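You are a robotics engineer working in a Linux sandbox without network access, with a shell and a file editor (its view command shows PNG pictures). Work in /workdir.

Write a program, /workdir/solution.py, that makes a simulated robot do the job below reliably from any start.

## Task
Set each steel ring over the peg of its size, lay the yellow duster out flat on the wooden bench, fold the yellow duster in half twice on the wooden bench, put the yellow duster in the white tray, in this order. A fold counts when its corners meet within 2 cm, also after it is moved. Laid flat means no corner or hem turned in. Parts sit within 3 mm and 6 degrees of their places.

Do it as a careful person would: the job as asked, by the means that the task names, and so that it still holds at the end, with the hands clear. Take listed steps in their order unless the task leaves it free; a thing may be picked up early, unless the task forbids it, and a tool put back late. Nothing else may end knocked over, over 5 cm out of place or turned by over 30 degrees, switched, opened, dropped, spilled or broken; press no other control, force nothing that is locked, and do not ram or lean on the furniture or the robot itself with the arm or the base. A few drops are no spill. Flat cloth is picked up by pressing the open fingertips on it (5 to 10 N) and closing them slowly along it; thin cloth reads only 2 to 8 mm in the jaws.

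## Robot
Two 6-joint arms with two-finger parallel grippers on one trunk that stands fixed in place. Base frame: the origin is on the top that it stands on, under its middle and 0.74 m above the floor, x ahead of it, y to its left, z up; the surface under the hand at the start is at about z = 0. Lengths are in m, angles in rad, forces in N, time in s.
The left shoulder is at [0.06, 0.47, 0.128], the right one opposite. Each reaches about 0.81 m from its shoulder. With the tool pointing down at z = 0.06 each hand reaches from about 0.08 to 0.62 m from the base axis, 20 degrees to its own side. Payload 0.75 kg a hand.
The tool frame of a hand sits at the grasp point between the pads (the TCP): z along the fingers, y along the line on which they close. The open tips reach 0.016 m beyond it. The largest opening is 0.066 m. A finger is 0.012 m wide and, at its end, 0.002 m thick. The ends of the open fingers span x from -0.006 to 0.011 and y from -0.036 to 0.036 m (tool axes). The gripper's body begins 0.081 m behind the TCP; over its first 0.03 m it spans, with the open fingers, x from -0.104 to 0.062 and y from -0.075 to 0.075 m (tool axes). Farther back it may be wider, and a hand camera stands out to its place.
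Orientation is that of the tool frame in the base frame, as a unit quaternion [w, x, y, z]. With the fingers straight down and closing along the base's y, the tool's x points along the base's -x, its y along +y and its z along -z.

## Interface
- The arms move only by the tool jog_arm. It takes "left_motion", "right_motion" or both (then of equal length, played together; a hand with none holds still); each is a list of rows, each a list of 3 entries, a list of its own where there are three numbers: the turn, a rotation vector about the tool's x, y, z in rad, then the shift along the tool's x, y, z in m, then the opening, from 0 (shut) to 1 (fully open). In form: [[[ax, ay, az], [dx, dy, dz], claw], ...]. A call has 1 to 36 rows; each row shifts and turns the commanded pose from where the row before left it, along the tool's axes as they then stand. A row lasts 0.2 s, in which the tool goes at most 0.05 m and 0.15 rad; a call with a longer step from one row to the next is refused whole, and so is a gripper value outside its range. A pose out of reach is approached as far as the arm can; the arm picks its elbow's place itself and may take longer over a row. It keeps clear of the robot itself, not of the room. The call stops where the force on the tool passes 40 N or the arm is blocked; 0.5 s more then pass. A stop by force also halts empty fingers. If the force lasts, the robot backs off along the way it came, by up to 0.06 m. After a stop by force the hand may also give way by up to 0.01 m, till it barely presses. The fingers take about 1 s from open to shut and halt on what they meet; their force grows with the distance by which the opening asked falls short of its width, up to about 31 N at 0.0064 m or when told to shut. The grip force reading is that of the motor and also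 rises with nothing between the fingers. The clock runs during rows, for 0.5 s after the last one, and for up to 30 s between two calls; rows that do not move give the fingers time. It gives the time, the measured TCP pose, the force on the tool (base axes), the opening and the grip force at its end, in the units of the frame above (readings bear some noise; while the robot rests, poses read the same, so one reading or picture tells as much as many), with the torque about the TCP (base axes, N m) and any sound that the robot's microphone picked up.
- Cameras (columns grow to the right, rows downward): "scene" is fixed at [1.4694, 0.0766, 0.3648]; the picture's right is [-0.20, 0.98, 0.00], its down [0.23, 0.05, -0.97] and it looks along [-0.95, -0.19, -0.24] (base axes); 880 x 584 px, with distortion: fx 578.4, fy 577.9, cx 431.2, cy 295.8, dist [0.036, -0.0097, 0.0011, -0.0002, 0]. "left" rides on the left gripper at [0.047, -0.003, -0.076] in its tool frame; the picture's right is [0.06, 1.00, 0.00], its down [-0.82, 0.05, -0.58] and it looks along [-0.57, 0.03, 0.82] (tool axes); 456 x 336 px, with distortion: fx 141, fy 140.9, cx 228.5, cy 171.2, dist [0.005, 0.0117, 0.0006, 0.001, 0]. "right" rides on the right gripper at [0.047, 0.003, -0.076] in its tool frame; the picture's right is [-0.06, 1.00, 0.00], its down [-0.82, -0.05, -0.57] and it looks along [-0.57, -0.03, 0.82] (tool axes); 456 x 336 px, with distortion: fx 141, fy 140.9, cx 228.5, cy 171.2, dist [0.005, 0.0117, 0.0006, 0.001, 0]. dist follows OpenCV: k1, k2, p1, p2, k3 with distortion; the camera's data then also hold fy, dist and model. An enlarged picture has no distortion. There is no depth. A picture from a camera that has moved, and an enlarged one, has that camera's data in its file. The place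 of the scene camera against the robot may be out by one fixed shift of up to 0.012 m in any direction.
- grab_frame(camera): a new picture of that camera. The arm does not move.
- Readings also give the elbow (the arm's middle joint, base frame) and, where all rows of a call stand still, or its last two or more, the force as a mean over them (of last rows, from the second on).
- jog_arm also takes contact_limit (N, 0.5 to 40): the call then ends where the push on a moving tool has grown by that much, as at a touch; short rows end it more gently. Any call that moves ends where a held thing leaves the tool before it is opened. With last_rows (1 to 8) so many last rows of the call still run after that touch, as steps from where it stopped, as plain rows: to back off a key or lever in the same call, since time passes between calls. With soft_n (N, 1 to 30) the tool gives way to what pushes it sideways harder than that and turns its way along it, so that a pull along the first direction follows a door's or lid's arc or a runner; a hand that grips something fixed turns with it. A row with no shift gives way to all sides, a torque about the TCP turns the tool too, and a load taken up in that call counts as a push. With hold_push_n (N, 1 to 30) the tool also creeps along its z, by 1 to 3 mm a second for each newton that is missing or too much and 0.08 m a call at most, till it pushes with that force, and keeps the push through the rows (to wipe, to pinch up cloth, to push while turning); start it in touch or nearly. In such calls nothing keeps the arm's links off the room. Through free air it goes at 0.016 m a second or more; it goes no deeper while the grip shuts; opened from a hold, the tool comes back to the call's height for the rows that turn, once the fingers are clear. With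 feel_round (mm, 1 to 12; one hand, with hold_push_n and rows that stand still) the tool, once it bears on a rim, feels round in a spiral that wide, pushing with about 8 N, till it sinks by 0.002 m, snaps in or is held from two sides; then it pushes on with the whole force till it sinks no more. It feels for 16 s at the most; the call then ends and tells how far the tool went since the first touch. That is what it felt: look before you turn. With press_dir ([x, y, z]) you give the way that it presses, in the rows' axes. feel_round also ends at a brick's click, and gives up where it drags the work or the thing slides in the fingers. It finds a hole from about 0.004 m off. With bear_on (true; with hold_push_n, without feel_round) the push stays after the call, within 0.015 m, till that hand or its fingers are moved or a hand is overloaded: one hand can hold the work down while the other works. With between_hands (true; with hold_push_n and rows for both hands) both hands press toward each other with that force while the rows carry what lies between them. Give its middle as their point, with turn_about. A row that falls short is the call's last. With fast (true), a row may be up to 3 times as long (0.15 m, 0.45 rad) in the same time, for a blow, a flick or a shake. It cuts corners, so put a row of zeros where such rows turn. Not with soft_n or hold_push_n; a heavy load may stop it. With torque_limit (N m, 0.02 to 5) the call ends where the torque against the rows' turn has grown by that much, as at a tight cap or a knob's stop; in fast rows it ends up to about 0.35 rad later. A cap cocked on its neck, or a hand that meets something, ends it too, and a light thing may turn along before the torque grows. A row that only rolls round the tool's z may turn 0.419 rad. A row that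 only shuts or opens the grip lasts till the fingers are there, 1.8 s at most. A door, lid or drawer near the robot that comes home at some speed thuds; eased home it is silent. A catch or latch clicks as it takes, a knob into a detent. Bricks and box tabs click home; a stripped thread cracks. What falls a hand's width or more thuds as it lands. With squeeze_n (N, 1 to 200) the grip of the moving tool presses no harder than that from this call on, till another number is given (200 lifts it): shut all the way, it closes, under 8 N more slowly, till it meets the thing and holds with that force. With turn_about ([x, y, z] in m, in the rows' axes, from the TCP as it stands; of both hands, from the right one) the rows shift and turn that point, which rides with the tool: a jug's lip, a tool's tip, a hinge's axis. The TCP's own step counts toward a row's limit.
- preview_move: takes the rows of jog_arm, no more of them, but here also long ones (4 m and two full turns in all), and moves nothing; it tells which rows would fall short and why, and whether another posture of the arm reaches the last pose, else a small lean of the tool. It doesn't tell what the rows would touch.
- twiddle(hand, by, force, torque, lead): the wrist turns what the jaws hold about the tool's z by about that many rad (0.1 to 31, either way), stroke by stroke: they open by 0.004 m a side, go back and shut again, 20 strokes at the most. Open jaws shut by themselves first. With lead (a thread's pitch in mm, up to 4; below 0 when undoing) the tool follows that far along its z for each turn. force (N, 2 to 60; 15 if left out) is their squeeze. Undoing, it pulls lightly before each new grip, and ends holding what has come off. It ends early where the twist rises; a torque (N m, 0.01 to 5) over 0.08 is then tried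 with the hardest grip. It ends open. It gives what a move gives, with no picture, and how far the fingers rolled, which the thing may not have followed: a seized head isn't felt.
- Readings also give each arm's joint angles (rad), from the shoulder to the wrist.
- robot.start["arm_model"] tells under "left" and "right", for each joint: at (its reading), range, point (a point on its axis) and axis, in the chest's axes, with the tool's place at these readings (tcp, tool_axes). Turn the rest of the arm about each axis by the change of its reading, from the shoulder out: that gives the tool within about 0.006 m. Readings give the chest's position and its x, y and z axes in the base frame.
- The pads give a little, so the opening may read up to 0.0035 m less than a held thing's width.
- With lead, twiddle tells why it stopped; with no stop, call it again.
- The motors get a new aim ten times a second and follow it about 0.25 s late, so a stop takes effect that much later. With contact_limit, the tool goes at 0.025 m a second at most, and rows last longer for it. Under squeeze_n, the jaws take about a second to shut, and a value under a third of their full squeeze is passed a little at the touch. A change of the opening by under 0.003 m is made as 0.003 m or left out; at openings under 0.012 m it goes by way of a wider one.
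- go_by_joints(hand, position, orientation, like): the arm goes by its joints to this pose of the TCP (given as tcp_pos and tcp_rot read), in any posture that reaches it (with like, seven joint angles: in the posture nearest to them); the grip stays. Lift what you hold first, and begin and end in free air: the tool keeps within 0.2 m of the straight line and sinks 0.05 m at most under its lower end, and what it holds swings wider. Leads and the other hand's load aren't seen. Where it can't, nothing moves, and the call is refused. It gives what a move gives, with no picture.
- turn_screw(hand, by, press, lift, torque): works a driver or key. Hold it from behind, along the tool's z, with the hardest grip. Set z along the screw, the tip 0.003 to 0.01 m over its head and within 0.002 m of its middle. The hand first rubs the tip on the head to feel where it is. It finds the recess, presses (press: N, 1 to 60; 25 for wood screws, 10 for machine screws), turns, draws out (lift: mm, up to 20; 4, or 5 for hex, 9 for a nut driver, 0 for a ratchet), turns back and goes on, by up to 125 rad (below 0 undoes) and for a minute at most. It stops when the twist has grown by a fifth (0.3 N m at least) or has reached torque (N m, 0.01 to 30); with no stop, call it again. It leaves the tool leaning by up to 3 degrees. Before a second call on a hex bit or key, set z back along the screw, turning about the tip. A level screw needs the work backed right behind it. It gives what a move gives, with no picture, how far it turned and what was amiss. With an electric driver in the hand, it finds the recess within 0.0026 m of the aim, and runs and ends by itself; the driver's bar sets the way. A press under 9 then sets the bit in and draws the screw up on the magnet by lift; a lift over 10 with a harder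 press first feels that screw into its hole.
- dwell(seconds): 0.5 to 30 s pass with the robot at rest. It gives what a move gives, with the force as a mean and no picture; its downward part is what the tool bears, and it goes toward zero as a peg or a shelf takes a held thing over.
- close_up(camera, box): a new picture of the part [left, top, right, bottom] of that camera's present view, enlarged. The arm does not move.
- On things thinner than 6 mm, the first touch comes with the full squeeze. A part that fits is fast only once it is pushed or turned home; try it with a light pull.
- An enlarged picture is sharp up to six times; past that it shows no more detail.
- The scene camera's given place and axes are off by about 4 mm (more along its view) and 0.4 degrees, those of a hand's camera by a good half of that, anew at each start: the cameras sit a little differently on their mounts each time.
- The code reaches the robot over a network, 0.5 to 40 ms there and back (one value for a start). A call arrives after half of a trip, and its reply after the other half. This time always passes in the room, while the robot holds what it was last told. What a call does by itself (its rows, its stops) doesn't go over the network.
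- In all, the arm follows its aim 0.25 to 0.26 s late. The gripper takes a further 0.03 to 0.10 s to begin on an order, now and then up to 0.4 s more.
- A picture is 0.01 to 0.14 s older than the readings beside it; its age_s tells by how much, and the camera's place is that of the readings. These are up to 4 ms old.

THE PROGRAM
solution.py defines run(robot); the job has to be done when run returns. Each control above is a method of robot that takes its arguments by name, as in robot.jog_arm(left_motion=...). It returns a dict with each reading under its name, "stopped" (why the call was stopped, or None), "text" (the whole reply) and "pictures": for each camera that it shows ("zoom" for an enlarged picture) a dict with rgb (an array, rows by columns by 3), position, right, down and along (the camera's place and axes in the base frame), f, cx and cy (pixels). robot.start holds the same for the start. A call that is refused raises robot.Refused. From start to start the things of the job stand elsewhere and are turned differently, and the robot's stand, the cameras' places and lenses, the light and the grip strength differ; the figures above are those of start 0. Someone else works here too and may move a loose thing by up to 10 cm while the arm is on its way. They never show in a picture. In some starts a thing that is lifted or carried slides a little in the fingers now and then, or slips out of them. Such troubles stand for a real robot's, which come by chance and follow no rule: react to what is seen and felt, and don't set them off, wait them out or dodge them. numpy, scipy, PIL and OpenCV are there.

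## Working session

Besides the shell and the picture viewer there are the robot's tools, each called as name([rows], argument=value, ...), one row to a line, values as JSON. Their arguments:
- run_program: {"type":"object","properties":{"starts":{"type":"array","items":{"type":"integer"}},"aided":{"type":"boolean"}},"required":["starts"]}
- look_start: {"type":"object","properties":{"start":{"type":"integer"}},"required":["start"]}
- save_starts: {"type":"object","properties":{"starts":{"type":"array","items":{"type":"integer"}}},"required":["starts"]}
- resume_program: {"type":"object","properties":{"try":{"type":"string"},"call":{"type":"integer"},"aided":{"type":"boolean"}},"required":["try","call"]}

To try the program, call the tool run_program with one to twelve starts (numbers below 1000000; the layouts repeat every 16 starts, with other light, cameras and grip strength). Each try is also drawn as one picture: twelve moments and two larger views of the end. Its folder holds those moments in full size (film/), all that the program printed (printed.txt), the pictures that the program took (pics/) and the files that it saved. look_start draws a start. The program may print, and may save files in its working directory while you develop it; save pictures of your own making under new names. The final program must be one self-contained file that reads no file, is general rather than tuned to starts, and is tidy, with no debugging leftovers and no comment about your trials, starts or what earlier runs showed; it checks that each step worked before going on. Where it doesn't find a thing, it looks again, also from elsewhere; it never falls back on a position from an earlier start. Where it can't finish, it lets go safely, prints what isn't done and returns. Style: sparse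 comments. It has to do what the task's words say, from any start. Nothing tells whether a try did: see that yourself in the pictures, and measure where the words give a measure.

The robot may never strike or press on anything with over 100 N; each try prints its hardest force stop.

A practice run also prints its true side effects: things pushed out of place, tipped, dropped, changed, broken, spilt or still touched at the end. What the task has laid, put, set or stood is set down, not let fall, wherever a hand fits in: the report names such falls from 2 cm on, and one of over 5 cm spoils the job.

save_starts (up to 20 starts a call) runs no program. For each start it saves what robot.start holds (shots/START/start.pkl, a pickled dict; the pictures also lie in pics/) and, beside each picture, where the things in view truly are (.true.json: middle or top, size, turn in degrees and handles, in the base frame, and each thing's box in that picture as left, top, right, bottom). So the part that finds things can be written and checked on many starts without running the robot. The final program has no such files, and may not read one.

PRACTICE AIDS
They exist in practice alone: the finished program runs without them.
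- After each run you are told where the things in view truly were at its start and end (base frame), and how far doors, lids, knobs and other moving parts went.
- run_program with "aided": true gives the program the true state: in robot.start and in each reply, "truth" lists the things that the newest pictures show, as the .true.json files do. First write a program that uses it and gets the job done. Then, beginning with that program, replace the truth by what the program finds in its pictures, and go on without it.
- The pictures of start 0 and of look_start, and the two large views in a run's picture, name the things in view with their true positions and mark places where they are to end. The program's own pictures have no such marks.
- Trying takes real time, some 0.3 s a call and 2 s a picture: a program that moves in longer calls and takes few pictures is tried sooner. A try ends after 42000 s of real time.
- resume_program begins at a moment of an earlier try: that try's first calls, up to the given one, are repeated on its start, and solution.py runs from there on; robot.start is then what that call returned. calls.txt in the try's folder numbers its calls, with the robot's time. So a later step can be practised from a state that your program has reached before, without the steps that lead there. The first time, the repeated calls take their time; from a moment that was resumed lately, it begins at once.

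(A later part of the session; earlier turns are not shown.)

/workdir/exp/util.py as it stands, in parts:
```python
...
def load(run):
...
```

```bash
cd /workdir; grep -h -o -E "stopped in row [0-9]+ \(.*" runs/026_start*/log.txt | sed -E 's/[0-9.]+/N/g' | cut -c1-150 | sort | uniq -c | sort -rn | head; grep -h TROUBLE runs/026_start*/log.txt | sort | uniq -c; sed -n 1,60p src/rings.py
```

```text
     17 stopped in row N (left hand): the held thing left the tool; the commanded pose is now the measured one
      8 stopped in row N (right hand): the held thing left the tool; the commanded pose is now the measured one
      8 stopped in row N (left hand): the force on the tool passed its limit at N N (the readings are from after the stop) (hand on the other arm); the comman
      6 stopped in row N (right hand): the force on the tool passed its limit at N N (the readings are from after the stop); the commanded pose is now the mea
      4 stopped in row N (right hand): the force on the tool passed its limit at N N (the readings are from after the stop) (hand on the other arm); the comma
      2 TROUBLE a corner of the duster is not where it was
      4 TROUBLE an arm is held up
      3 TROUBLE no second corner shows
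      2 TROUBLE the 12 mm ring is not where it was
      1 TROUBLE the 12 mm ring slipped out
      1 TROUBLE the 24 mm ring is not where it was
      1 TROUBLE the 24 mm ring slipped out
      1 TROUBLE the 24 mm ring was not gripped well
      1 TROUBLE the 30 mm ring slipped out
      1 TROUBLE the 8 mm ring slipped out
      1 TROUBLE the duster cannot be pinched there
      5 TROUBLE the duster slipped or an arm was held up


GRASP = np.array([0.0, 0.0, 0.010])
RED = -0.22
TURNED = 2.45
SEARCH = (("right", (0.53, -0.26), 1.3), ("right", (0.3, -0.15), 0.3), ("right", (0.57, -0.17), None),
          ("right", (0.4, -0.03), None), ("left", (0.52, -0.1), -1.4), ("left", (0.3, 0.0), -0.6),
          ("left", (0.62, 0.04), None), ("right", (0.69, -0.13), TURNED), ("right", (0.71, -0.25), TURNED),
          ("right", (0.68, -0.03), TURNED), ("right", (0.2, -0.1), None), ("right", (0.55, -0.42), -0.9),
          ("left", (0.4, 0.22), None))


class Held:
    """A ring in the jaws: its middle in tool axes, and the tool's tilt that makes it level."""

    def __init__(self, hand, ring):
        pose = hand.now
        rot = axes_of(pose)
        axis = ring.axis @ rot
        self.bore = ring.bore
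        self.middle = (ring.middle - pose[:3]) @ rot
        self.tilt = np.arctan2(-axis[0], -axis[2])


class Rings:
    """Finds the rings and sets each over its peg."""

    def __init__(self, body):
        self.body = body
        self.survey = Survey(body.hands)
        self.stand = None
        self.loose = {}
        self.seated = set()
        self.axes = dict.fromkeys(BORES, UP)
        self.unseen = dict.fromkeys(BORES, 0)
        self.tried = {bore: [] for bore in BORES}

    def missing(self):
        return [bore for bore in BORES if bore not in self.seated]

    def run(self):
        for count in range(32):
            if not self.missing():
                return
            if DEV['t'] > DEV.get('simlimit', 1e9): return  # dev
            try:
                if self.stand is None or not self.loose:
                    self.search(*((1, 0.012) if count else (6, 0.05)))
                self.fetch(min(self.loose, key=self.effort))
            except Trouble as trouble:
                pass  # PRINT
                log('TROUBLE', trouble)  # dev

    def effort(self, bore):
        return norm(self.loose[bore].place[:3] - self.body.right.shoulder) + 0.1 * len(self.tried[bore])

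    @contextmanager
    def watching(self, hand, point, distance, yaw=None):
        """Holds the camera over a point. Turned round, the hand sees a far one from above, between its fingers."""
        body, bearing = self.body, hand.bearing(point)
```

```bash
cd /workdir; sed -n 655,712p runs/026_start102/log.txt | sed -E 's/\[[0-9]+s //; s/ e \[[^]]*\]\[[^]]*\]//g' | cut -c1-220; grep -n "hand on the other arm" runs/026_start102/log.txt | sed -E 's/\[[0-9]+s //; s/ e \[[^]]*\]\[[^]]*\]//g' | cut -c1-200
```

```text
  t=451.2 #384] R [0.379, -0.008, 0.035, 0.719, 0.019, -0.031] F [1.5, 2.4, 2.2] w 12.0
   ease [-0.6238  0.75    1.979   8.2676  7.6227  0.3873]
  t=452.1 #385] R [0.379, -0.008, 0.023, 0.719, 0.019, -0.031] F [0.7, 0.8, 2.8] w 12.0
  t=452.8 #386] R [0.379, -0.008, 0.022, 0.719, 0.019, -0.031] F [2.1, 2.2, 5.1] w 12.0
  t=458.2 #387] R [0.396, -0.028, 0.021, 0.719, 0.019, 0.084] F [4.1, 6.0, 5.8] w 60.2
IRON right [421. -59.] 32 off [-0.5  0.8 -0.1] roll -0/-35 tilt 0.00 F 5.1 [4.1 6.  5.8] roll 0.086 0.08
  pic 91 right tamp
TAMP own 3 z 1
  t=459.3 #389] R [0.396, -0.028, 0.071, 0.719, 0.019, 0.084] F [0.0, -0.1, -4.0] w 60.4
  t=462.2 #390] L [0.255, 0.156, 0.412, -1.571, 0.138, 0.081] F [-3.4, 8.1, -10.3] w 66.0 R [0.3, -0.33, 0.23, 0.528, -0.0, 0.0] F [5.7, 2.5, 1.8] w 65.6
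  pic 92 left over0
SHEET t=462 folds 0 sm 1 area 0.980 True box [297. 298.] sides [289. 290. 288. 289.] blunt [-1, 38, 1, 5] all [(445, 227, 1.9), (151, 233, 1.9)]
DUSTER sheet open 0.95 top 0.012 own [[130, -50, 9], [155, 233, 9], [446, 224, 5], [378, -8, 1]] sides [284 291 242 252] diag [418 328]
  pic 93 scene state0
  t=465.3 #393] L [0.441, 0.19, 0.124, -1.571, -0.0, -0.0] F [-7.3, 4.1, -1.7] w 66.0 R [0.414, -0.033, 0.126, 1.571, 0.06, -0.053] F [-9.3, -11.5, -3.3] w 65.6
  pic 94 right inspect0
  pic 95 left inspect0
  t=467.9 #396] L [0.154, 0.202, 0.124, -1.571, -0.0, -0.0] F [6.6, 18.8, 0.9] w 66.0 R [0.132, -0.012, 0.124, 1.571, -0.0, -0.0] F [-1.1, -19.2, 2.2] w 65.6
  pic 96 right inspect0
  pic 97 left inspect0
   survey misses [0.5286 2.6295] 79
MEASURE 0 blunt [-1, 33, 2, 6] sides [288, 285, 289, 290] dents [24, 20, 2, 2] moved [[-1, 0], [-2, 6], [0, 1], [-1, 1]] own [0, 3, 2, 1] z [9, 1, 5, 9] err [[1, 1], [41, -48], [-4, 4], [-2, 7]]
  t=469.4 #399] L [0.165, 0.213, 0.158, -1.605, -0.0, -0.0] F [-1.0, 5.7, -16.4] w 66.0
  pic 98 left take first
TIP take first left [151. 233.] moved [-1.  3.] in -43 flaw 1.6 [0.3 0.5 0.1 0.7 0.  0. ]
  t=470.7 #401] L [0.168, 0.186, 0.03, -1.594, 0.01, 0.04] F [-0.6, 0.5, -2.6] w 42.0 stopped in row 4 (right hand): the force on the tool passed its limit at 40 N (the readings are from after the stop); the commanded po
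  t=472.9 #402] L [0.166, 0.185, 0.027, -1.599, -0.0, 0.031] F [1.2, -0.7, 2.3] w 42.0
   ease [ 5.395  -5.3336 13.4577  2.6634 25.0601  5.7831]
  t=474.2 #403] L [0.16, 0.184, 0.022, -1.605, -0.004, 0.024] F [0.3, -1.3, 3.0] w 42.0
  t=475.1 #404] L [0.163, 0.194, 0.015, -1.594, -0.03, 0.024] F [-0.9, -1.0, 2.1] w 42.0
   ease [ 0.1516  0.806  -0.8608 -4.0141 -2.8149  2.4465]
  t=475.8 #405] L [0.163, 0.194, 0.007, -1.594, -0.03, 0.024] F [-1.4, -0.2, 13.4] w 42.0
  t=478.8 #406] L [0.183, 0.193, 0.007, -1.594, -0.03, 0.04] F [-5.1, 3.3, 9.1] w 1.8
  t=479.9 #407] L [0.208, 0.193, 0.057, -1.594, -0.03, 0.04] F [-0.9, 0.2, -5.6] w 1.8
  pic 99 left up first
PINCH first left 42 step 1.3 off [0.2 1.6 4.4] roll 2/31 tilt 0.00 F 13.4 w 1.8 OK
   corners from tips [[-85, -225, -42], [-20, 30, 7], [241, 31, -38], [168, -201, -42]]
  t=483.7 #409] L [0.25, 0.382, 0.057, -1.571, 0.4, -0.0] F [-1.7, 5.8, -3.3] w 1.8 left hand out of reach, approached as far as the arm can: row 15 (row 15: the arm is stretched; short by 0.006 m and 0.017 rad)
TROUBLE the duster slipped or an arm was held up
  t=486.4 #410] R [0.3, -0.33, 0.23, 0.528, -0.0, 0.0] F [0.4, 1.0, -3.8] w 65.6
  t=489.1 #411] L [0.202, -0.006, 0.052, -1.579, 1.078, -0.0] F [0.4, 0.0, -2.4] w 0.0
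  t=490.3 #412] L [0.201, -0.006, 0.052, -1.579, 1.078, -0.0] F [1.0, -1.9, 2.3] w 30.0
  t=491.2 #413] L [0.201, -0.006, 0.09, -1.579, 1.078, -0.0] F [0.6, 1.1, -5.1] w 30.0
  t=491.9 #414] L [0.201, -0.006, 0.107, -1.579, 1.078, -0.0] F [0.5, 0.6, -4.6] w 30.0
  t=495.2 #415] L [0.232, 0.107, 0.399, -1.571, 0.255, 0.116] F [-3.0, 7.5, -10.0] w 66.0
  t=496.0 #416] L [0.232, 0.107, 0.399, -1.571, 0.255, 0.116] F [-3.7, 8.6, -9.9] w 66.0 R [0.3, -0.33, 0.23, 0.528, -0.0, 0.0] F [0.7, 0.9, -2.5] w 65.6
  pic 100 left over0
  t=498.3 #418] L [0.323, -0.027, 0.329, -1.571, 0.565, 0.301] F [-3.0, 5.5, -1.5] w 66.0
  pic 101 left over0
SHEET t=498 folds 0 sm 1 area 0.295 True box [197. 179.] sides [192. 135. 193. 173.] blunt [99, 12, 14, 0] all [(362, -317, 12.1), (385, -392, 8.1), (421, -405, 6.4), (499, -410, 2.3), (537, -310, 7.4), (452, -226, 10.0)
DUSTER sheet open 0.24 top 0.078 own [[385, -403, 1], [472, -285, 40], [378, -182, 23], [418, -381, 2]] sides [152 140 204  40] diag [222 117]
  t=501.4 #420] L [0.3, 0.33, 0.23, -0.528, -0.0, 0.0] F [4.4, -4.2, 1.9] w 66.0 R [0.443, -0.332, 0.076, 0.347, 0.0, -0.0] F [0.2, 1.0, 2.7] w 65.6
  t=502.6 #421] R [0.442, -0.329, 0.039, 0.343, 0.012, 0.007] F [1.4, -1.3, 3.5] w 54.4
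  t=503.7 #422] R [0.441, -0.305, 0.028, 0.385, 0.022, 0.029] F [-4.4, -10.3, 16.5] w 52.8
   ease [  6.1188 -20.6048   6.3405 -35.5778  12.467  -14.8283]
  t=505.0 #423] R [0.44, -0.286, 0.032, 0.43, 0.03, 0.033] F [6.0, -2.2, 21.7] w 53.6
  t=506.3 #424] R [0.43, -0.302, 0.012, 0.388, -0.023, 0.035] F [-1.2, -0.4, 2.2] w 54.4 stopped in row 3 (right hand): the force on the tool passed its limit at 44 N (the readings are from after the stop); the commanded
   ease [ 9.9189 14.3512 19.92   -1.5668 61.2726 18.911 ]
1014:  t=799.0 #636] L [0.412, 0.238, 0.111, -0.7, -0.0, -0.0] F [3.6, 3.1, -0.3] w 66.0 R [0.14, 0.178, 0.106, 0.988, 0.392, 0.199] F [-0.8, 0.2, 2.6] w 66.0 stopped in row 4 (right hand): the force 
1091:  t=869.0 #691] L [0.152, 0.166, 0.124, -1.571, -0.0, -0.0] F [-1.7, 4.0, -1.3] w 66.0 R [0.161, -0.031, 0.124, 1.571, 0.0, 0.0] F [-1.4, -6.2, 0.2] w 66.0 stopped in row 3 (left hand): the force
1106:  t=884.0 #703] L [0.153, 0.168, 0.124, -1.571, -0.0, -0.0] F [-1.6, 1.6, 0.4] w 66.0 R [0.161, -0.03, 0.124, 1.571, 0.0, 0.0] F [-1.8, -6.1, -1.0] w 66.0 stopped in row 3 (left hand): the force 
1107:  t=885.4 #704] L [0.153, 0.168, 0.124, -1.571, -0.0, -0.0] F [0.5, 0.2, 0.4] w 66.0 R [0.161, -0.03, 0.124, 1.571, 0.0, 0.0] F [2.2, 3.0, 1.8] w 66.0 stopped in row 4 (right hand): the force on 
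```

```bash
cd /workdir; grep -n -B2 "held thing left" runs/026_start*/log.txt | grep -v "ease" | sed -E 's/runs.026_start//; s/.log.txt//; s/\[[0-9]+s //; s/ e \[[^]]*\]\[[^]]*\]//g; s/: the held thing.*/ LEFT/; s/ F \[[^]]*\]//g' | grep LEFT | cut -c1-200
```

```text
100:600:  t=413.1 #355] L [0.262, 0.113, 0.013, 0.086, -0.014, -0.171] w 17.3 stopped in row 3 (left hand) LEFT
100:638:  t=447.2 #383] L [0.58, 0.348, 0.026, -0.227, 0.014, 0.003] w 14.1 stopped in row 8 (left hand) LEFT
101:207:  t=107.6 #104] R [0.421, -0.144, 0.086, 0.724, 0.01, 0.001] w 0.0 stopped in row 1 (right hand) LEFT
101:527:  t=353.4 #298] L [0.175, 0.117, 0.009, -1.251, -0.012, -0.009] w 5.8 stopped in row 9 (left hand) LEFT
101:828:  t=631.0 #504] L [0.288, 0.036, 0.021, 0.009, -0.197, -0.01] w 9.9 R [0.184, 0.042, 0.019, 3.15, -0.206, -0.013] w 4.8 stopped in row 11 (right hand) LEFT
102:143:  t=54.1 #63] R [0.402, -0.191, 0.077, 0.668, 0.124, 0.022] w 0.0 stopped in row 1 (right hand) LEFT
102:354:  t=197.9 #192] R [0.258, -0.028, 0.073, 1.141, 0.01, 0.008] w 0.0 stopped in row 1 (right hand) LEFT
103:403:  t=239.0 #225] L [0.174, 0.201, 0.051, -2.3, 0.091, -0.0] w 0.0 R [0.174, -0.029, 0.051, 2.3, 0.091, 0.0] w 0.9 stopped in row 5 (left hand) LEFT
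103:627:  t=449.2 #383] L [0.295, 0.045, 0.021, -0.0, -0.191, -0.013] w 3.7 R [0.187, 0.045, 0.023, 3.149, -0.205, -0.008] w 3.7 stopped in row 10 (left hand) LEFT
104:694:  t=497.9 #420] L [0.259, 0.097, 0.011, 0.027, -0.008, -0.139] w 11.6 stopped in row 5 (left hand) LEFT
104:965:  t=765.1 #609] L [0.264, 0.1, 0.017, 0.084, -0.002, -0.15] w 18.0 stopped in row 4 (left hand) LEFT
105:933:  t=716.7 #586] L [0.304, 0.308, 0.02, -1.574, -0.001, 0.005] w 3.9 R [0.298, 0.058, 0.025, 1.587, 0.025, -0.015] w 4.3 stopped in row 9 (left hand) LEFT
106:756:  t=479.8 #397] L [0.29, 0.214, 0.008, -1.548, -0.006, -0.012] w 8.7 R [0.293, -0.035, 0.017, 1.597, 0.01, -0.002] w 11.8 stopped in row 9 (left hand) LEFT
106:1277:  t=979.3 #757] L [0.289, 0.19, 0.015, -1.675, -0.001, 0.003] w 9.0 R [0.26, -0.056, 0.019, 1.473, 0.011, 0.003] w 8.1 stopped in row 9 (right hand) LEFT
109:720:  t=509.6 #428] L [0.287, 0.204, 0.012, -1.564, -0.013, -0.005] w 4.3 R [0.287, -0.048, 0.016, 1.588, 0.008, -0.005] w 4.3 stopped in row 9 (left hand) LEFT
109:775:  t=553.7 #465] L [0.294, 0.045, 0.019, -0.0, -0.197, -0.013] w 8.6 R [0.187, 0.049, 0.016, 3.145, -0.202, -0.011] w 11.9 stopped in row 9 (right hand) LEFT
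109:825:  t=597.1 #501] L [0.262, 0.093, 0.021, -0.112, 0.004, -0.151] w 16.8 stopped in row 4 (left hand) LEFT
109:866:  t=634.5 #532] L [0.589, 0.388, 0.024, -0.157, 0.016, -0.002] w 11.2 stopped in row 8 (left hand) LEFT
96:958:  t=747.8 #602] L [0.292, 0.044, 0.018, 0.026, -0.195, -0.007] w 12.0 R [0.183, 0.046, 0.021, 3.161, -0.207, -0.013] w 11.5 stopped in row 9 (left hand) LEFT
97:371:  t=217.1 #205] R [0.679, -0.29, 0.121, 0.283, 0.4, -0.0] w 0.0 stopped in row 7 (right hand) LEFT
98:934:  t=693.6 #584] L [0.262, 0.095, 0.013, 0.108, -0.017, -0.14] w 14.0 stopped in row 5 (left hand) LEFT
98:1049:  t=816.7 #668] L [0.552, 0.222, 0.352, -1.15, 0.821, -0.0] w 0.6 R [0.55, -0.052, 0.35, 1.15, 0.966, -0.068] w 1.7 stopped in row 4 (left hand) LEFT
99:635:  t=478.1 #390] L [0.296, 0.216, 0.018, -1.585, 0.008, 0.003] w 5.8 R [0.287, -0.03, 0.008, 1.549, -0.013, 0.017] w 8.2 stopped in row 9 (right hand) LEFT
99:733:  t=558.9 #457] L [0.263, 0.093, 0.022, 0.087, 0.004, -0.151] w 15.3 stopped in row 4 (left hand) LEFT
99:947:  t=777.0 #610] L [0.304, 0.193, 0.017, -1.752, 0.004, 0.006] w 4.1 R [0.257, -0.05, 0.023, 1.38, 0.015, -0.004] w 4.4 stopped in row 9 (left hand) LEFT
```

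```bash
cd /workdir; cat > /tmp/m.py <<'E'
import pickle,sys,numpy as np
L=[]
with open(sys.argv[1]+'/moves.pkl','rb') as f:
    while True:
        try: L.append(pickle.load(f))
        except Exception: break
for e in L:
    if float(sys.argv[2])<e['r']['time']<float(sys.argv[3]):
        r=e['r']; print(r['time'],r['left_tcp_pos'],r['left_joint angles'],r['right_tcp_pos'],{k:len(v) for k,v in (e['rows'] or {}).items()},r['stopped']); print([l for l in r['text'].split('\n') if 'reach' in l or 'stop' in l])
E
python3 /tmp/m.py runs/026_start102 479 490; grep -c "out of reach" runs/026_start*/log.txt; grep -h "out of reach" runs/026_start*/log.txt | sed -E 's/\[[0-9]+s //; s/ F \[[^]]*\]//g' | cut -c1-260 | head -30
```

```text
479.9 [0.2099, 0.1835, 0.0551] [1.134, 0.04, 0.0, 2.138, -0.091, 0.942, -0.464] [0.1466, -0.0262, 0.1178] {'left_motion': 3} None
['stops so far: 1, the hardest at 40 N']
483.7 [0.2674, -0.1106, 0.4481] [1.136, 0.597, 0.0, 0.262, 0.307, 1.22, -0.344] [0.1467, -0.0263, 0.118] {'left_motion': 32} None
['left hand out of reach, approached as far as the arm can: row 15 (row 15: the arm is stretched; short by 0.006 m and 0.017 rad)', 'stops so far: 1, the hardest at 40 N']
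486.4 [0.2686, -0.1129, 0.4449] [1.138, 0.593, 0.0, 0.283, 0.302, 1.204, -0.346] [0.3011, -0.3432, 0.2344] {'right_motion': 11} None
['stops so far: 1, the hardest at 40 N']
489.1 [0.2052, -0.0213, 0.0684] [1.136, 0.34, 0.0, 2.124, 2.325, 0.541, -2.66] [0.2927, -0.3323, 0.2306] {'left_motion': 10} None
['stops so far: 1, the hardest at 40 N']
runs/026_start100/log.txt:4
runs/026_start101/log.txt:3
runs/026_start102/log.txt:8
runs/026_start103/log.txt:0
runs/026_start104/log.txt:1
runs/026_start105/log.txt:1
runs/026_start106/log.txt:3
runs/026_start109/log.txt:3
runs/026_start96/log.txt:3
runs/026_start97/log.txt:2
runs/026_start98/log.txt:0
runs/026_start99/log.txt:1
  t=172.8 #172] R [0.254, -0.056, 0.026, 1.144, 0.684, -0.014] e [9.6, 9.5, 10.9][7, 88, -8] w 53.1 right hand out of reach, approached as far as the arm can: row 3 (row 3: the arm can't take that pose from this posture; short by 0.009 m and 0.035 rad)
  t=173.5 #173] R [0.248, -0.056, 0.019, 1.128, 0.651, 0.009] e [16.4, 8.7, 16.8][26, 120, -37] w 53.1 right hand out of reach, approached as far as the arm can: row 1 (row 1: the arm can't take that pose from this posture; short by 0.007 m and 0.035 rad)
  t=174.2 #174] R [0.246, -0.051, 0.025, 1.1, 0.639, 0.04] e [18.8, 3.7, 11.1][54, 131, -69] w 53.1 right hand out of reach, approached as far as the arm can: row 1 (row 1: the arm can't take that pose from this posture; short by 0.027 m and 0.035 rad)
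  t=178.4 #178] R [0.239, -0.048, 0.013, 1.087, 0.614, 0.077] e [11.6, -1.9, 9.5][50, 77, -60] w 52.6 right hand out of reach, approached as far as the arm can: row 1 (row 1: the arm can't take that pose from this posture; short by 0.004 m and 0.0 rad)
  t=190.6 #175] R [0.719, -0.159, 0.17, 2.993, -0.832, -0.689] e [-29.2, -5.2, -14.8][13, 114, 97] w 65.3 right hand out of reach, approached as far as the arm can: row 29 (row 29: joint 6 at its end (1 is at the shoulder); short by 0.027 m and 0.105 rad)
  t=206.6 #184] R [0.287, 0.018, 0.06, 1.136, 0.85, -0.0] e [401.8, -112.2, 18.7][-417, -93, 5] w 29.8 right hand out of reach, approached as far as the arm can: row 1 (row 1: joint 2 at its end (1 is at the shoulder); short by 0.011 m and 0.0 rad)
  t=209.8 #185] R [0.287, 0.018, 0.06, 1.136, 0.85, -0.0] e [1.1, 5.0, 15.4][32, 20, -36] w 29.8 right hand out of reach, approached as far as the arm can: row 12 (row 12: the arm can't take that pose from this posture; short by 0.005 m and 0.0 rad)
  t=175.0 #173] R [0.253, -0.044, 0.027, 1.145, 0.766, -0.004] e [9.8, 5.5, 34.9][-29, 44, 14] w 51.8 right hand out of reach, approached as far as the arm can: row 1 (row 1: the arm can't take that pose from this posture; short by 0.007 m and 0.035 rad)
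  t=175.7 #174] R [0.255, -0.043, 0.023, 1.135, 0.762, 0.0] e [6.8, 5.7, 38.5][-17, 47, 11] w 51.8 right hand out of reach, approached as far as the arm can: row 1 (row 1: the arm can't take that pose from this posture; short by 0.005 m and 0.017 rad)
  t=182.6 #179] R [0.247, -0.048, 0.054, 1.145, 0.746, 0.001] e [3.6, 2.2, -19.1][-3, -5, 2] w 65.8 right hand out of reach, approached as far as the arm can: row 3 (row 3: the arm can't take that pose from this posture; short by 0.011 m and 0.035 rad)
  t=183.3 #180] R [0.247, -0.048, 0.078, 1.145, 0.746, 0.001] e [3.6, 2.4, -41.1][-2, -2, 2] w 65.8 right hand out of reach, approached as far as the arm can: row 1 (row 1: the arm can't take that pose from this posture; short by 0.011 m and 0.0 rad)
  t=184.1 #181] R [0.251, -0.046, 0.059, 1.143, 0.744, 0.002] e [-0.0, 0.0, -21.9][0, 0, 0] w 65.8 right hand out of reach, approached as far as the arm can: row 1 (row 1: the arm can't take that pose from this posture; short by 0.009 m and 0.035 rad)
  t=281.4 #264] L [0.566, 0.149, 0.062, -1.916, 0.003, 0.049] e [-2.2, -5.7, -5.1][-12, -5, -2] w 1.6 left hand out of reach, approached as far as the arm can: row 3 (row 3: the arm is stretched; short by 0.004 m and 0.0 rad)
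  t=483.7 #409] L [0.25, 0.382, 0.057, -1.571, 0.4, -0.0] e [22.3, -483.0, 393.0][-9, 678, 78] w 1.8 left hand out of reach, approached as far as the arm can: row 15 (row 15: the arm is stretched; short by 0.006 m and 0.017 rad)
  t=573.5 #471] L [0.25, 0.382, 0.057, -1.571, 0.4, -0.0] e [16.8, -498.3, 368.5][2, 641, 54] w 2.0 left hand out of reach, approached as far as the arm can: row 11 (row 11: the arm is stretched; short by 0.005 m and 0.017 rad)
  t=163.8 #163] R [0.255, -0.045, 0.029, 1.145, 0.727, -0.005] e [7.0, 4.2, 13.9][6, 23, -6] w 32.1 right hand out of reach, approached as far as the arm can: row 3 (row 3: the arm can't take that pose from this posture; short by 0.014 m and 0.017 rad)
  t=497.6 #419] R [0.391, 0.069, 0.078, 0.78, 0.216, 0.097] e [1.6, -8.8, -29.3][42, -58, -42] w 61.2 right hand out of reach, approached as far as the arm can: row 3 (row 3: the arm is stretched; short by 0.017 m and 0.0 rad)
  t=221.7 #214] R [0.733, -0.191, 0.151, 2.945, -0.832, -0.689] e [-29.7, -5.1, -3.8][26, 109, 119] w 65.5 right hand out of reach, approached as far as the arm can: row 29 (row 29: joint 6 at its end (1 is at the shoulder); short by 0.029 m and 0.122 rad)
  t=236.6 #220] R [0.743, -0.228, 0.172, 2.893, -0.832, -0.689] e [-32.5, -3.8, -12.0][21, 119, 107] w 65.5 right hand out of reach, approached as far as the arm can: row 29 (row 29: joint 6 at its end (1 is at the shoulder); short by 0.028 m and 0.122 rad)
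  t=254.6 #229] R [0.281, 0.018, 0.061, 1.136, 0.85, -0.0] e [8.0, 5.1, 4.8][25, 7, -29] w 32.2 right hand out of reach, approached as far as the arm can: row 13 (row 13: the arm can't take that pose from this posture; short by 0.006 m and 0.0 rad)
  t=128.7 #126] R [0.257, -0.045, 0.073, 1.135, 0.85, -0.0] e [25.3, 39.2, -37.0][20, -74, -27] w 53.8 right hand out of reach, approached as far as the arm can: row 1 (row 1: the arm can't take that pose from this posture; short by 0.02 m and 0.0 rad)
  t=129.4 #127] R [0.255, -0.046, 0.027, 1.145, 0.854, -0.003] e [27.2, 39.6, 9.5][16, -77, -27] w 53.8 right hand out of reach, approached as far as the arm can: row 1 (row 1: the arm can't take that pose from this posture; short by 0.023 m and 0.052 rad)
  t=130.2 #128] R [0.257, -0.045, 0.023, 1.135, 0.85, 0.0] e [24.1, 36.0, 12.0][24, -75, -33] w 53.8 right hand out of reach, approached as far as the arm can: row 1 (row 1: the arm can't take that pose from this posture; short by 0.01 m and 0.0 rad)
  t=185.3 #186] L [0.289, -0.099, 0.063, -1.197, 0.401, 0.0] e [296.4, 157.5, 10.6][528, -6, -1] w 42.3 left hand out of reach, approached as far as the arm can: row 1 (row 1: the arm is stretched; short by 0.012 m and 0.0 rad)
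  t=295.3 #272] L [0.173, 0.209, 0.036, -2.356, -0.0, -0.0] e [-2.5, -0.3, -1.2][-4, -2, -5] w 15.8 R [0.175, -0.044, 0.029, 2.356, 0.0, -0.0] e [-9.2, 15.9, 11.4][29, 27, -53] w 15.5 right hand out of reach, approached as far as the arm can: row 1 (row 1: the
  t=349.3 #315] L [0.175, 0.213, 0.033, -2.356, -0.0, -0.0] e [-0.8, -1.7, -1.4][-2, -1, -3] w 15.8 R [0.176, -0.041, 0.036, 2.356, 0.0, -0.0] e [-9.0, 12.9, 2.5][13, 27, -32] w 15.5 right hand out of reach, approached as far as the arm can: row 1 (row 1: the 
  t=183.2 #177] R [0.692, -0.068, 0.038, 0.551, 0.852, 0.016] e [14.6, -11.5, 47.1][97, 39, -117] w 47.6 right hand out of reach, approached as far as the arm can: row 3 (row 3: joint 2 at its end (1 is at the shoulder); short by 0.022 m and 0.035 rad)
  t=196.8 #187] R [0.298, 0.021, 0.067, 1.136, 0.892, -0.029] e [0.9, -5.8, 12.7][28, -33, -21] w 25.2 right hand out of reach, approached as far as the arm can: row 12 (row 12: the arm can't take that pose from this posture; short by 0.016 m and 0.0 rad)
  t=323.2 #277] L [0.25, 0.382, 0.057, -1.571, 0.4, -0.0] e [21.8, -490.4, 381.9][-11, 676, 87] w 1.4 left hand out of reach, approached as far as the arm can: row 18 (row 18: the arm is stretched; short by 0.03 m and 0.087 rad)
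```

```bash
cd /workdir; for k in "hang fold1" "hang fold2" "hang apex" "hang pair"; do echo == $k; for s in 100 104 105 109 97 96; do grep -B1 -A2 "scene $k" runs/026_start$s/log.txt | grep -v "pic " | head -3 | sed -E 's/\[[0-9]+s t=[0-9.]+ #[0-9]+\]//; s/ F \[[^]]*\]//g; s/sides.*//; s/DUSTER.*own//' | tr '\n' '|' | cut -c1-420; echo; done; done
```

```text
== hang fold1
   L [0.408, 0.174, 0.189, -1.556, -0.009, -0.0] e [-4.6, -0.9, 0.8][-7, -5, -5] w 1.9 R [0.408, -0.085, 0.189, 1.575, 0.009, 0.0] e [-0.7, -1.1, -8.4][-4, -19, 19] w 2.1| [[395, -104, 32], [412, -89, 33], [418, 199, 39], [393, 187, 42]] |   L [0.2, 0.174, 0.056, -1.556, -0.009, -0.0] e [2.4, -0.4, -0.9][1, -9, 4] w 1.9 R [0.2, -0.085, 0.056, 1.575, 0.009, 0.0] e [-0.4, -2.1, -9.8][7, -25, 9] w 2.1|

   L [0.408, 0.174, 0.189, -1.564, -0.007, -0.0] e [-3.7, -1.7, -1.2][-1, 3, -9] w 2.0 R [0.408, -0.085, 0.189, 1.574, 0.009, 0.0] e [-1.5, 0.3, -10.5][8, -15, 18] w 2.2| [[391, -106, 32], [379, -97, 36], [394, 194, 40], [403, 183, 44]] |   L [0.2, 0.174, 0.056, -1.564, -0.007, -0.0] e [2.8, -1.3, -1.5][-3, -5, 1] w 2.0 R [0.2, -0.085, 0.056, 1.574, 0.009, 0.0] e [1.7, -1.9, -10.5][5, -24, 16] w 2.2|

   L [0.408, 0.173, 0.189, -1.567, 0.005, 0.0] e [-3.4, 0.2, -2.7][-9, -9, -7] w 2.0 R [0.408, -0.083, 0.189, 1.587, 0.012, 0.0] e [-3.5, -0.9, -1.7][-1, 4, 10] w 2.0| [[402, 190, 35], [402, -94, 42], [399, -105, 38], [398, 191, 34]] |   L [0.2, 0.173, 0.056, -1.567, 0.005, 0.0] e [3.0, -0.3, -3.9][-5, -13, 4] w 2.0 R [0.2, -0.083, 0.056, 1.587, 0.012, -0.0] e [1.3, 0.4, -1.2][-1, -3, 1] w 2.0|

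   L [0.408, 0.173, 0.189, -1.549, 0.001, -0.0] e [-4.3, -2.3, -0.9][-5, -3, -4] w 2.0 R [0.408, -0.083, 0.189, 1.587, 0.001, 0.0] e [-1.3, -0.8, 2.6][2, 7, 3] w 1.7| [[386, 195, 36], [394, -99, 42], [412, -102, 42], [399, 186, 42]] |   L [0.2, 0.173, 0.056, -1.549, 0.001, -0.0] e [2.2, -0.3, -1.4][-2, -5, 0] w 2.0 R [0.2, -0.083, 0.056, 1.587, 0.001, 0.0] e [0.8, -0.7, -2.9][2, 0, 0] w 1.7|

   L [0.407, 0.174, 0.187, -1.563, -0.005, 0.0] e [-3.1, -2.0, 0.3][-1, -8, 1] w 1.8 R [0.407, -0.084, 0.187, 1.578, 0.014, -0.0] e [-4.2, -0.5, -10.6][-6, -23, 18] w 1.8| [[397, -105, 29], [414, -91, 27], [401, 196, 43], [389, 186, 42]] |   L [0.2, 0.174, 0.056, -1.563, -0.005, 0.0] e [4.3, -0.6, -1.7][2, -10, 11] w 1.8 R [0.2, -0.084, 0.056, 1.578, 0.014, -0.0] e [-1.8, -0.5, -9.7][6, -26, 11] w 1.8|

   L [0.406, 0.175, 0.188, -1.556, 0.001, -0.0] e [-6.4, -0.1, -5.8][-10, -9, -20] w 2.2 R [0.407, -0.085, 0.187, 1.579, 0.008, -0.0] e [-5.3, 0.5, -9.9][13, -17, 18] w 2.2| [[395, -104, 28], [407, 186, 32], [377, 197, 35], [381, -94, 32]] |   L [0.2, 0.175, 0.056, -1.556, 0.001, -0.0] e [0.3, -1.0, -3.1][-1, -4, -11] w 2.2 R [0.2, -0.085, 0.056, 1.579, 0.008, 0.0] e [1.5, -1.4, -10.1][8, -16, 11] w 2.2|

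== hang fold2
   L [0.311, -0.115, 0.182, -0.118, -0.208, -0.64] e [-0.6, 0.6, -2.7][4, -1, 19] w 3.0 R [0.21, -0.124, 0.185, 3.018, -0.208, 0.0] e [-1.4, 1.0, -9.2][7, 7, 23] w 6.2| [[341, -137, 33], [348, -134, 60], [342, -125, 36], [332, -134, 35]] |   L [0.31, 0.08, 0.056, -0.118, -0.208, 0.0] e [-1.0, -2.4, -6.9][4, -7, 17] w 3.0 R [0.21, 0.08, 0.056, 3.018, -0.208, 0.0] e [2.1, -7.1, -10.2][4, 3, 26] w 6.2|

   L [0.31, -0.117, 0.184, -0.127, -0.213, -0.64] e [2.0, 1.5, -2.6][4, 2, 18] w 2.0 R [0.211, -0.126, 0.187, 3.005, -0.206, 0.0] e [1.1, 0.3, -8.6][10, 5, 25] w 2.6| [[333, -141, 42], [246, -126, 1], [246, -109, 1], [312, -122, 42]] |   L [0.309, 0.08, 0.056, -0.127, -0.213, 0.0] e [-0.2, -1.5, -7.5][2, -14, 17] w 2.0 R [0.211, 0.08, 0.056, 3.005, -0.206, 0.0] e [3.6, -8.0, -11.0][9, 4, 26] w 2.6|

   L [0.312, -0.117, 0.184, -0.144, -0.202, -0.64] e [2.4, 2.8, -13.3][9, -16, 28] w 2.7 R [0.209, -0.126, 0.187, 2.996, -0.202, 0.0] e [-1.1, 1.7, -9.9][13, 4, 27] w 7.4| [[332, -106, 30], [319, -137, 42], [324, -123, 23], [331, -106, 25]] |   L [0.311, 0.08, 0.056, -0.144, -0.202, 0.0] e [-4.2, 1.4, -15.0][5, -30, 25] w 2.7 R [0.209, 0.08, 0.056, 2.996, -0.202, 0.0] e [2.7, -7.0, -10.9][2, -1, 23] w 7.4|

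   L [0.309, -0.118, 0.184, -0.033, -0.205, -0.6] e [1.3, 2.9, 1.3][5, 2, 8] w 2.0 R [0.211, -0.126, 0.187, 3.116, -0.21, 0.0] e [-1.2, -0.0, -1.6][1, 1, 1] w 2.6| [[298, -99, 15], [268, -143, 1], [336, -137, 44], [316, -108, 42]] |   L [0.309, 0.08, 0.056, -0.033, -0.205, -0.0] e [-4.8, -1.2, -4.4][6, -12, 4] w 2.0 R [0.211, 0.08, 0.056, 3.116, -0.21, 0.0] e [0.7, -1.0, 3.3][-5, 0, 0] w 2.6|

   L [0.312, -0.117, 0.184, -0.106, -0.215, -0.64] e [-0.4, 1.5, -4.8][14, 4, 25] w 1.8 R [0.208, -0.126, 0.187, 3.04, -0.207, 0.0] e [-1.3, 0.8, -9.5][-2, 5, 22] w 2.3| [[277, -143, 1], [331, -140, 43], [329, -121, 36], [255, -121, 1]] |   L [0.312, 0.08, 0.056, -0.106, -0.215, 0.0] e [-0.8, -1.5, -9.0][8, -3, 18] w 1.8 R [0.208, 0.08, 0.056, 3.04, -0.207, 0.0] e [-0.1, -6.4, -11.3][3, 1, 27] w 2.3|

   L [0.311, -0.118, 0.184, -0.041, -0.205, -0.6] e [2.4, 1.7, -1.0][7, 6, 8] w 2.5 R [0.209, -0.126, 0.187, 3.105, -0.209, -0.0] e [0.2, 1.6, -2.2][1, -1, 0] w 2.0| [[338, -147, 43], [344, -97, 58], [339, -117, 37], [332, -123, 42]] |   L [0.311, 0.08, 0.056, -0.041, -0.205, -0.0] e [-0.2, -4.2, -7.0][1, -7, 7] w 2.5 R [0.209, 0.08, 0.056, 3.105, -0.209, -0.0] e [1.8, -4.2, 1.6][5, -6, 6] w 2.0|

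== hang apex
   L [0.552, 0.218, 0.352, -1.15, 0.821, -0.0] e [-1.6, 0.8, -2.1][11, -6, -13] w 1.8 R [0.55, -0.056, 0.35, 1.15, 0.966, -0.068] e [2.0, 0.7, -15.4][-24, -27, 23] w 1.4| [[556, -48, 326], [620, -27, 61], [598, 253, 66], [559, 216, 338]] |   L [0.174, 0.209, 0.051, -2.3, 0.091, -0.0] e [3.8, -1.2, 4.3][5, 2, 16] w 1.8 R [0.174, -0.046, 0.051, 2.3, 0.091, 0.0] e [1.3, -1.1, -2.2][-13, -5, 13] w 1.4|

   L [0.552, 0.226, 0.352, -1.15, 0.821, -0.0] e [-1.0, 0.9, -2.8][12, -3, -22] w 1.5 R [0.55, -0.047, 0.35, 1.15, 0.967, -0.067] e [-0.5, -0.3, -16.4][-26, -36, 28] w 1.4| [[546, -56, 327], [587, -49, 79], [564, 238, 63], [550, 218, 346]] |   L [0.174, 0.218, 0.051, -2.3, 0.091, -0.0] e [2.9, -0.2, 5.0][3, 8, 16] w 1.5 R [0.174, -0.038, 0.051, 2.3, 0.091, 0.0] e [0.2, -1.1, -2.1][-12, -2, 9] w 1.4|

   L [0.552, 0.319, 0.352, -1.15, 0.821, -0.0] e [-1.2, -1.3, -0.7][2, -8, -10] w 1.6 R [0.547, 0.043, 0.347, 1.15, 1.237, -0.145] e [0.2, 1.7, -16.6][19, -38, -18] w 1.2| [[557, 92, 90], [567, 356, 152], [561, 321, 301], [549, 46, 321]] |   L [0.174, 0.31, 0.051, -2.3, 0.091, -0.0] e [5.3, -0.8, 3.5][0, -6, 14] w 1.6 R [0.174, 0.055, 0.051, 2.3, 0.091, 0.0] e [3.1, -1.7, -8.8][-5, -20, 1] w 1.2|

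   L [0.552, 0.215, 0.352, -1.15, 0.821, -0.0] e [-4.3, 1.5, -2.1][15, -2, -20] w 2.0 R [0.55, -0.058, 0.351, 1.15, 0.93, -0.052] e [1.4, -0.2, -13.6][-13, -29, 17] w 2.0| [[550, 235, 59], [547, -42, 51], [551, -44, 344], [549, 209, 337]] |   L [0.174, 0.207, 0.051, -2.3, 0.091, -0.0] e [1.3, -1.0, 2.3][-1, 4, 13] w 2.0 R [0.174, -0.049, 0.051, 2.3, 0.091, 0.0] e [2.3, -4.5, -1.6][-10, -4, 7] w 2.0|

   L [0.552, 0.224, 0.352, -1.15, 0.821, 0.0] e [-2.3, -0.4, -0.9][8, -5, -6] w 1.6 R [0.55, -0.05, 0.35, 1.15, 0.967, -0.068] e [1.5, 1.2, -16.5][-23, -37, 22] w 1.8| [[559, -50, 326], [625, -27, 56], [585, 247, 54], [557, 222, 332]] |   L [0.174, 0.215, 0.051, -2.3, 0.091, 0.0] e [4.2, -2.3, 3.5][1, -7, 15] w 1.6 R [0.174, -0.04, 0.051, 2.3, 0.091, -0.0] e [-1.2, -0.3, -2.7][-6, -2, 13] w 1.8|

   L [0.552, 0.22, 0.352, -1.15, 0.821, -0.0] e [-3.4, -12.5, -12.9][5, -17, -33] w 1.8 R [0.55, -0.053, 0.35, 1.15, 0.966, -0.068] e [-7.6, 9.3, 0.4][-4, -4, 31] w 1.5| [[542, 186, 349], [548, 142, 74], [480, 16, 80], [545, -25, 347]] |   L [0.174, 0.212, 0.051, -2.3, 0.091, -0.0] e [0.9, -7.1, 3.0][-1, 18, 19] w 2.0 R [0.174, -0.043, 0.051, 2.3, 0.091, 0.0] e [-2.8, 12.3, 9.4][3, 23, -30] w 1.5|

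== hang pair

   L [0.552, 0.226, 0.352, -1.15, 0.821, -0.0] e [-0.6, 0.6, -1.8][24, -2, -27] w 1.5 R [0.55, -0.047, 0.35, 1.15, 0.967, -0.067] e [0.3, -1.7, -14.3][-21, -32, 27] w 2.0| [[539, -50, 56], [556, -44, 328], [550, 222, 354], [558, 232, 72]] |   L [0.174, 0.218, 0.051, -2.3, 0.091, -0.0] e [3.3, -1.1, 4.9][-3, 2, 14] w 1.5 R [0.174, -0.038, 0.051, 2.3, 0.091, 0.0] e [0.4, -2.4, -0.7][-9, 0, 6] w 1.9|

   L [0.552, 0.319, 0.352, -1.15, 0.821, 0.0] e [-0.5, -2.4, -9.8][21, -21, -32] w 1.2 R [0.548, 0.043, 0.347, 1.15, 1.199, -0.132] e [1.6, 1.4, -18.0][-34, -36, 37] w 1.6| [[555, 310, 347], [556, 56, 330], [562, 35, 58], [546, 328, 56]] |   L [0.174, 0.31, 0.051, -2.3, 0.091, -0.0] e [1.0, -0.3, -0.8][2, 9, -7] w 1.2 R [0.174, 0.055, 0.051, 2.3, 0.091, 0.0] e [-0.9, -0.8, -3.7][-10, -2, 9] w 1.6|

   L [0.552, 0.215, 0.352, -1.15, 0.821, -0.0] e [-1.6, 4.6, -2.0][22, -2, -21] w 1.7 R [0.55, -0.058, 0.351, 1.15, 0.93, -0.052] e [2.9, -2.3, -13.4][-11, -32, 11] w 1.7| [[547, 227, 349], [553, -54, 339], [601, -50, 48], [581, 232, 68]] |   L [0.174, 0.207, 0.051, -2.3, 0.091, -0.0] e [2.9, -2.6, 2.9][5, 5, 12] w 1.7 R [0.174, -0.049, 0.051, 2.3, 0.091, 0.0] e [0.1, -1.8, -3.0][-16, -2, 8] w 1.7|

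   L [0.552, 0.224, 0.352, -1.15, 0.821, 0.0] e [-4.1, 1.5, -1.6][10, -3, -10] w 1.8 R [0.55, -0.05, 0.35, 1.15, 0.967, -0.068] e [-1.3, 0.8, -14.4][-29, -38, 29] w 2.1| [[563, -55, 316], [552, 233, 364], [573, 199, 80], [527, -58, 126]] |   L [0.174, 0.215, 0.051, -2.3, 0.091, 0.0] e [2.7, 0.5, 2.4][4, -5, 16] w 1.8 R [0.174, -0.04, 0.051, 2.3, 0.091, -0.0] e [-1.4, -1.6, -1.4][-13, -5, 6] w 2.1|

   L [0.552, 0.22, 0.352, -1.15, 0.821, -0.0] e [-7.3, -11.8, -12.8][-4, -17, -36] w 1.8 R [0.55, -0.053, 0.35, 1.15, 0.966, -0.068] e [-8.7, 14.3, -17.2][-2, -27, 35] w 1.5| [[535, 228, 49], [546, 169, 307], [538, -32, 330], [529, -3, 59]] |   L [0.174, 0.212, 0.051, -2.3, 0.091, -0.0] e [-0.4, -12.0, 5.3][-3, 26, 18] w 1.8 R [0.174, -0.043, 0.051, 2.3, 0.091, 0.0] e [-3.3, 8.6, 1.6][-2, 21, -16] w 1.5|
```

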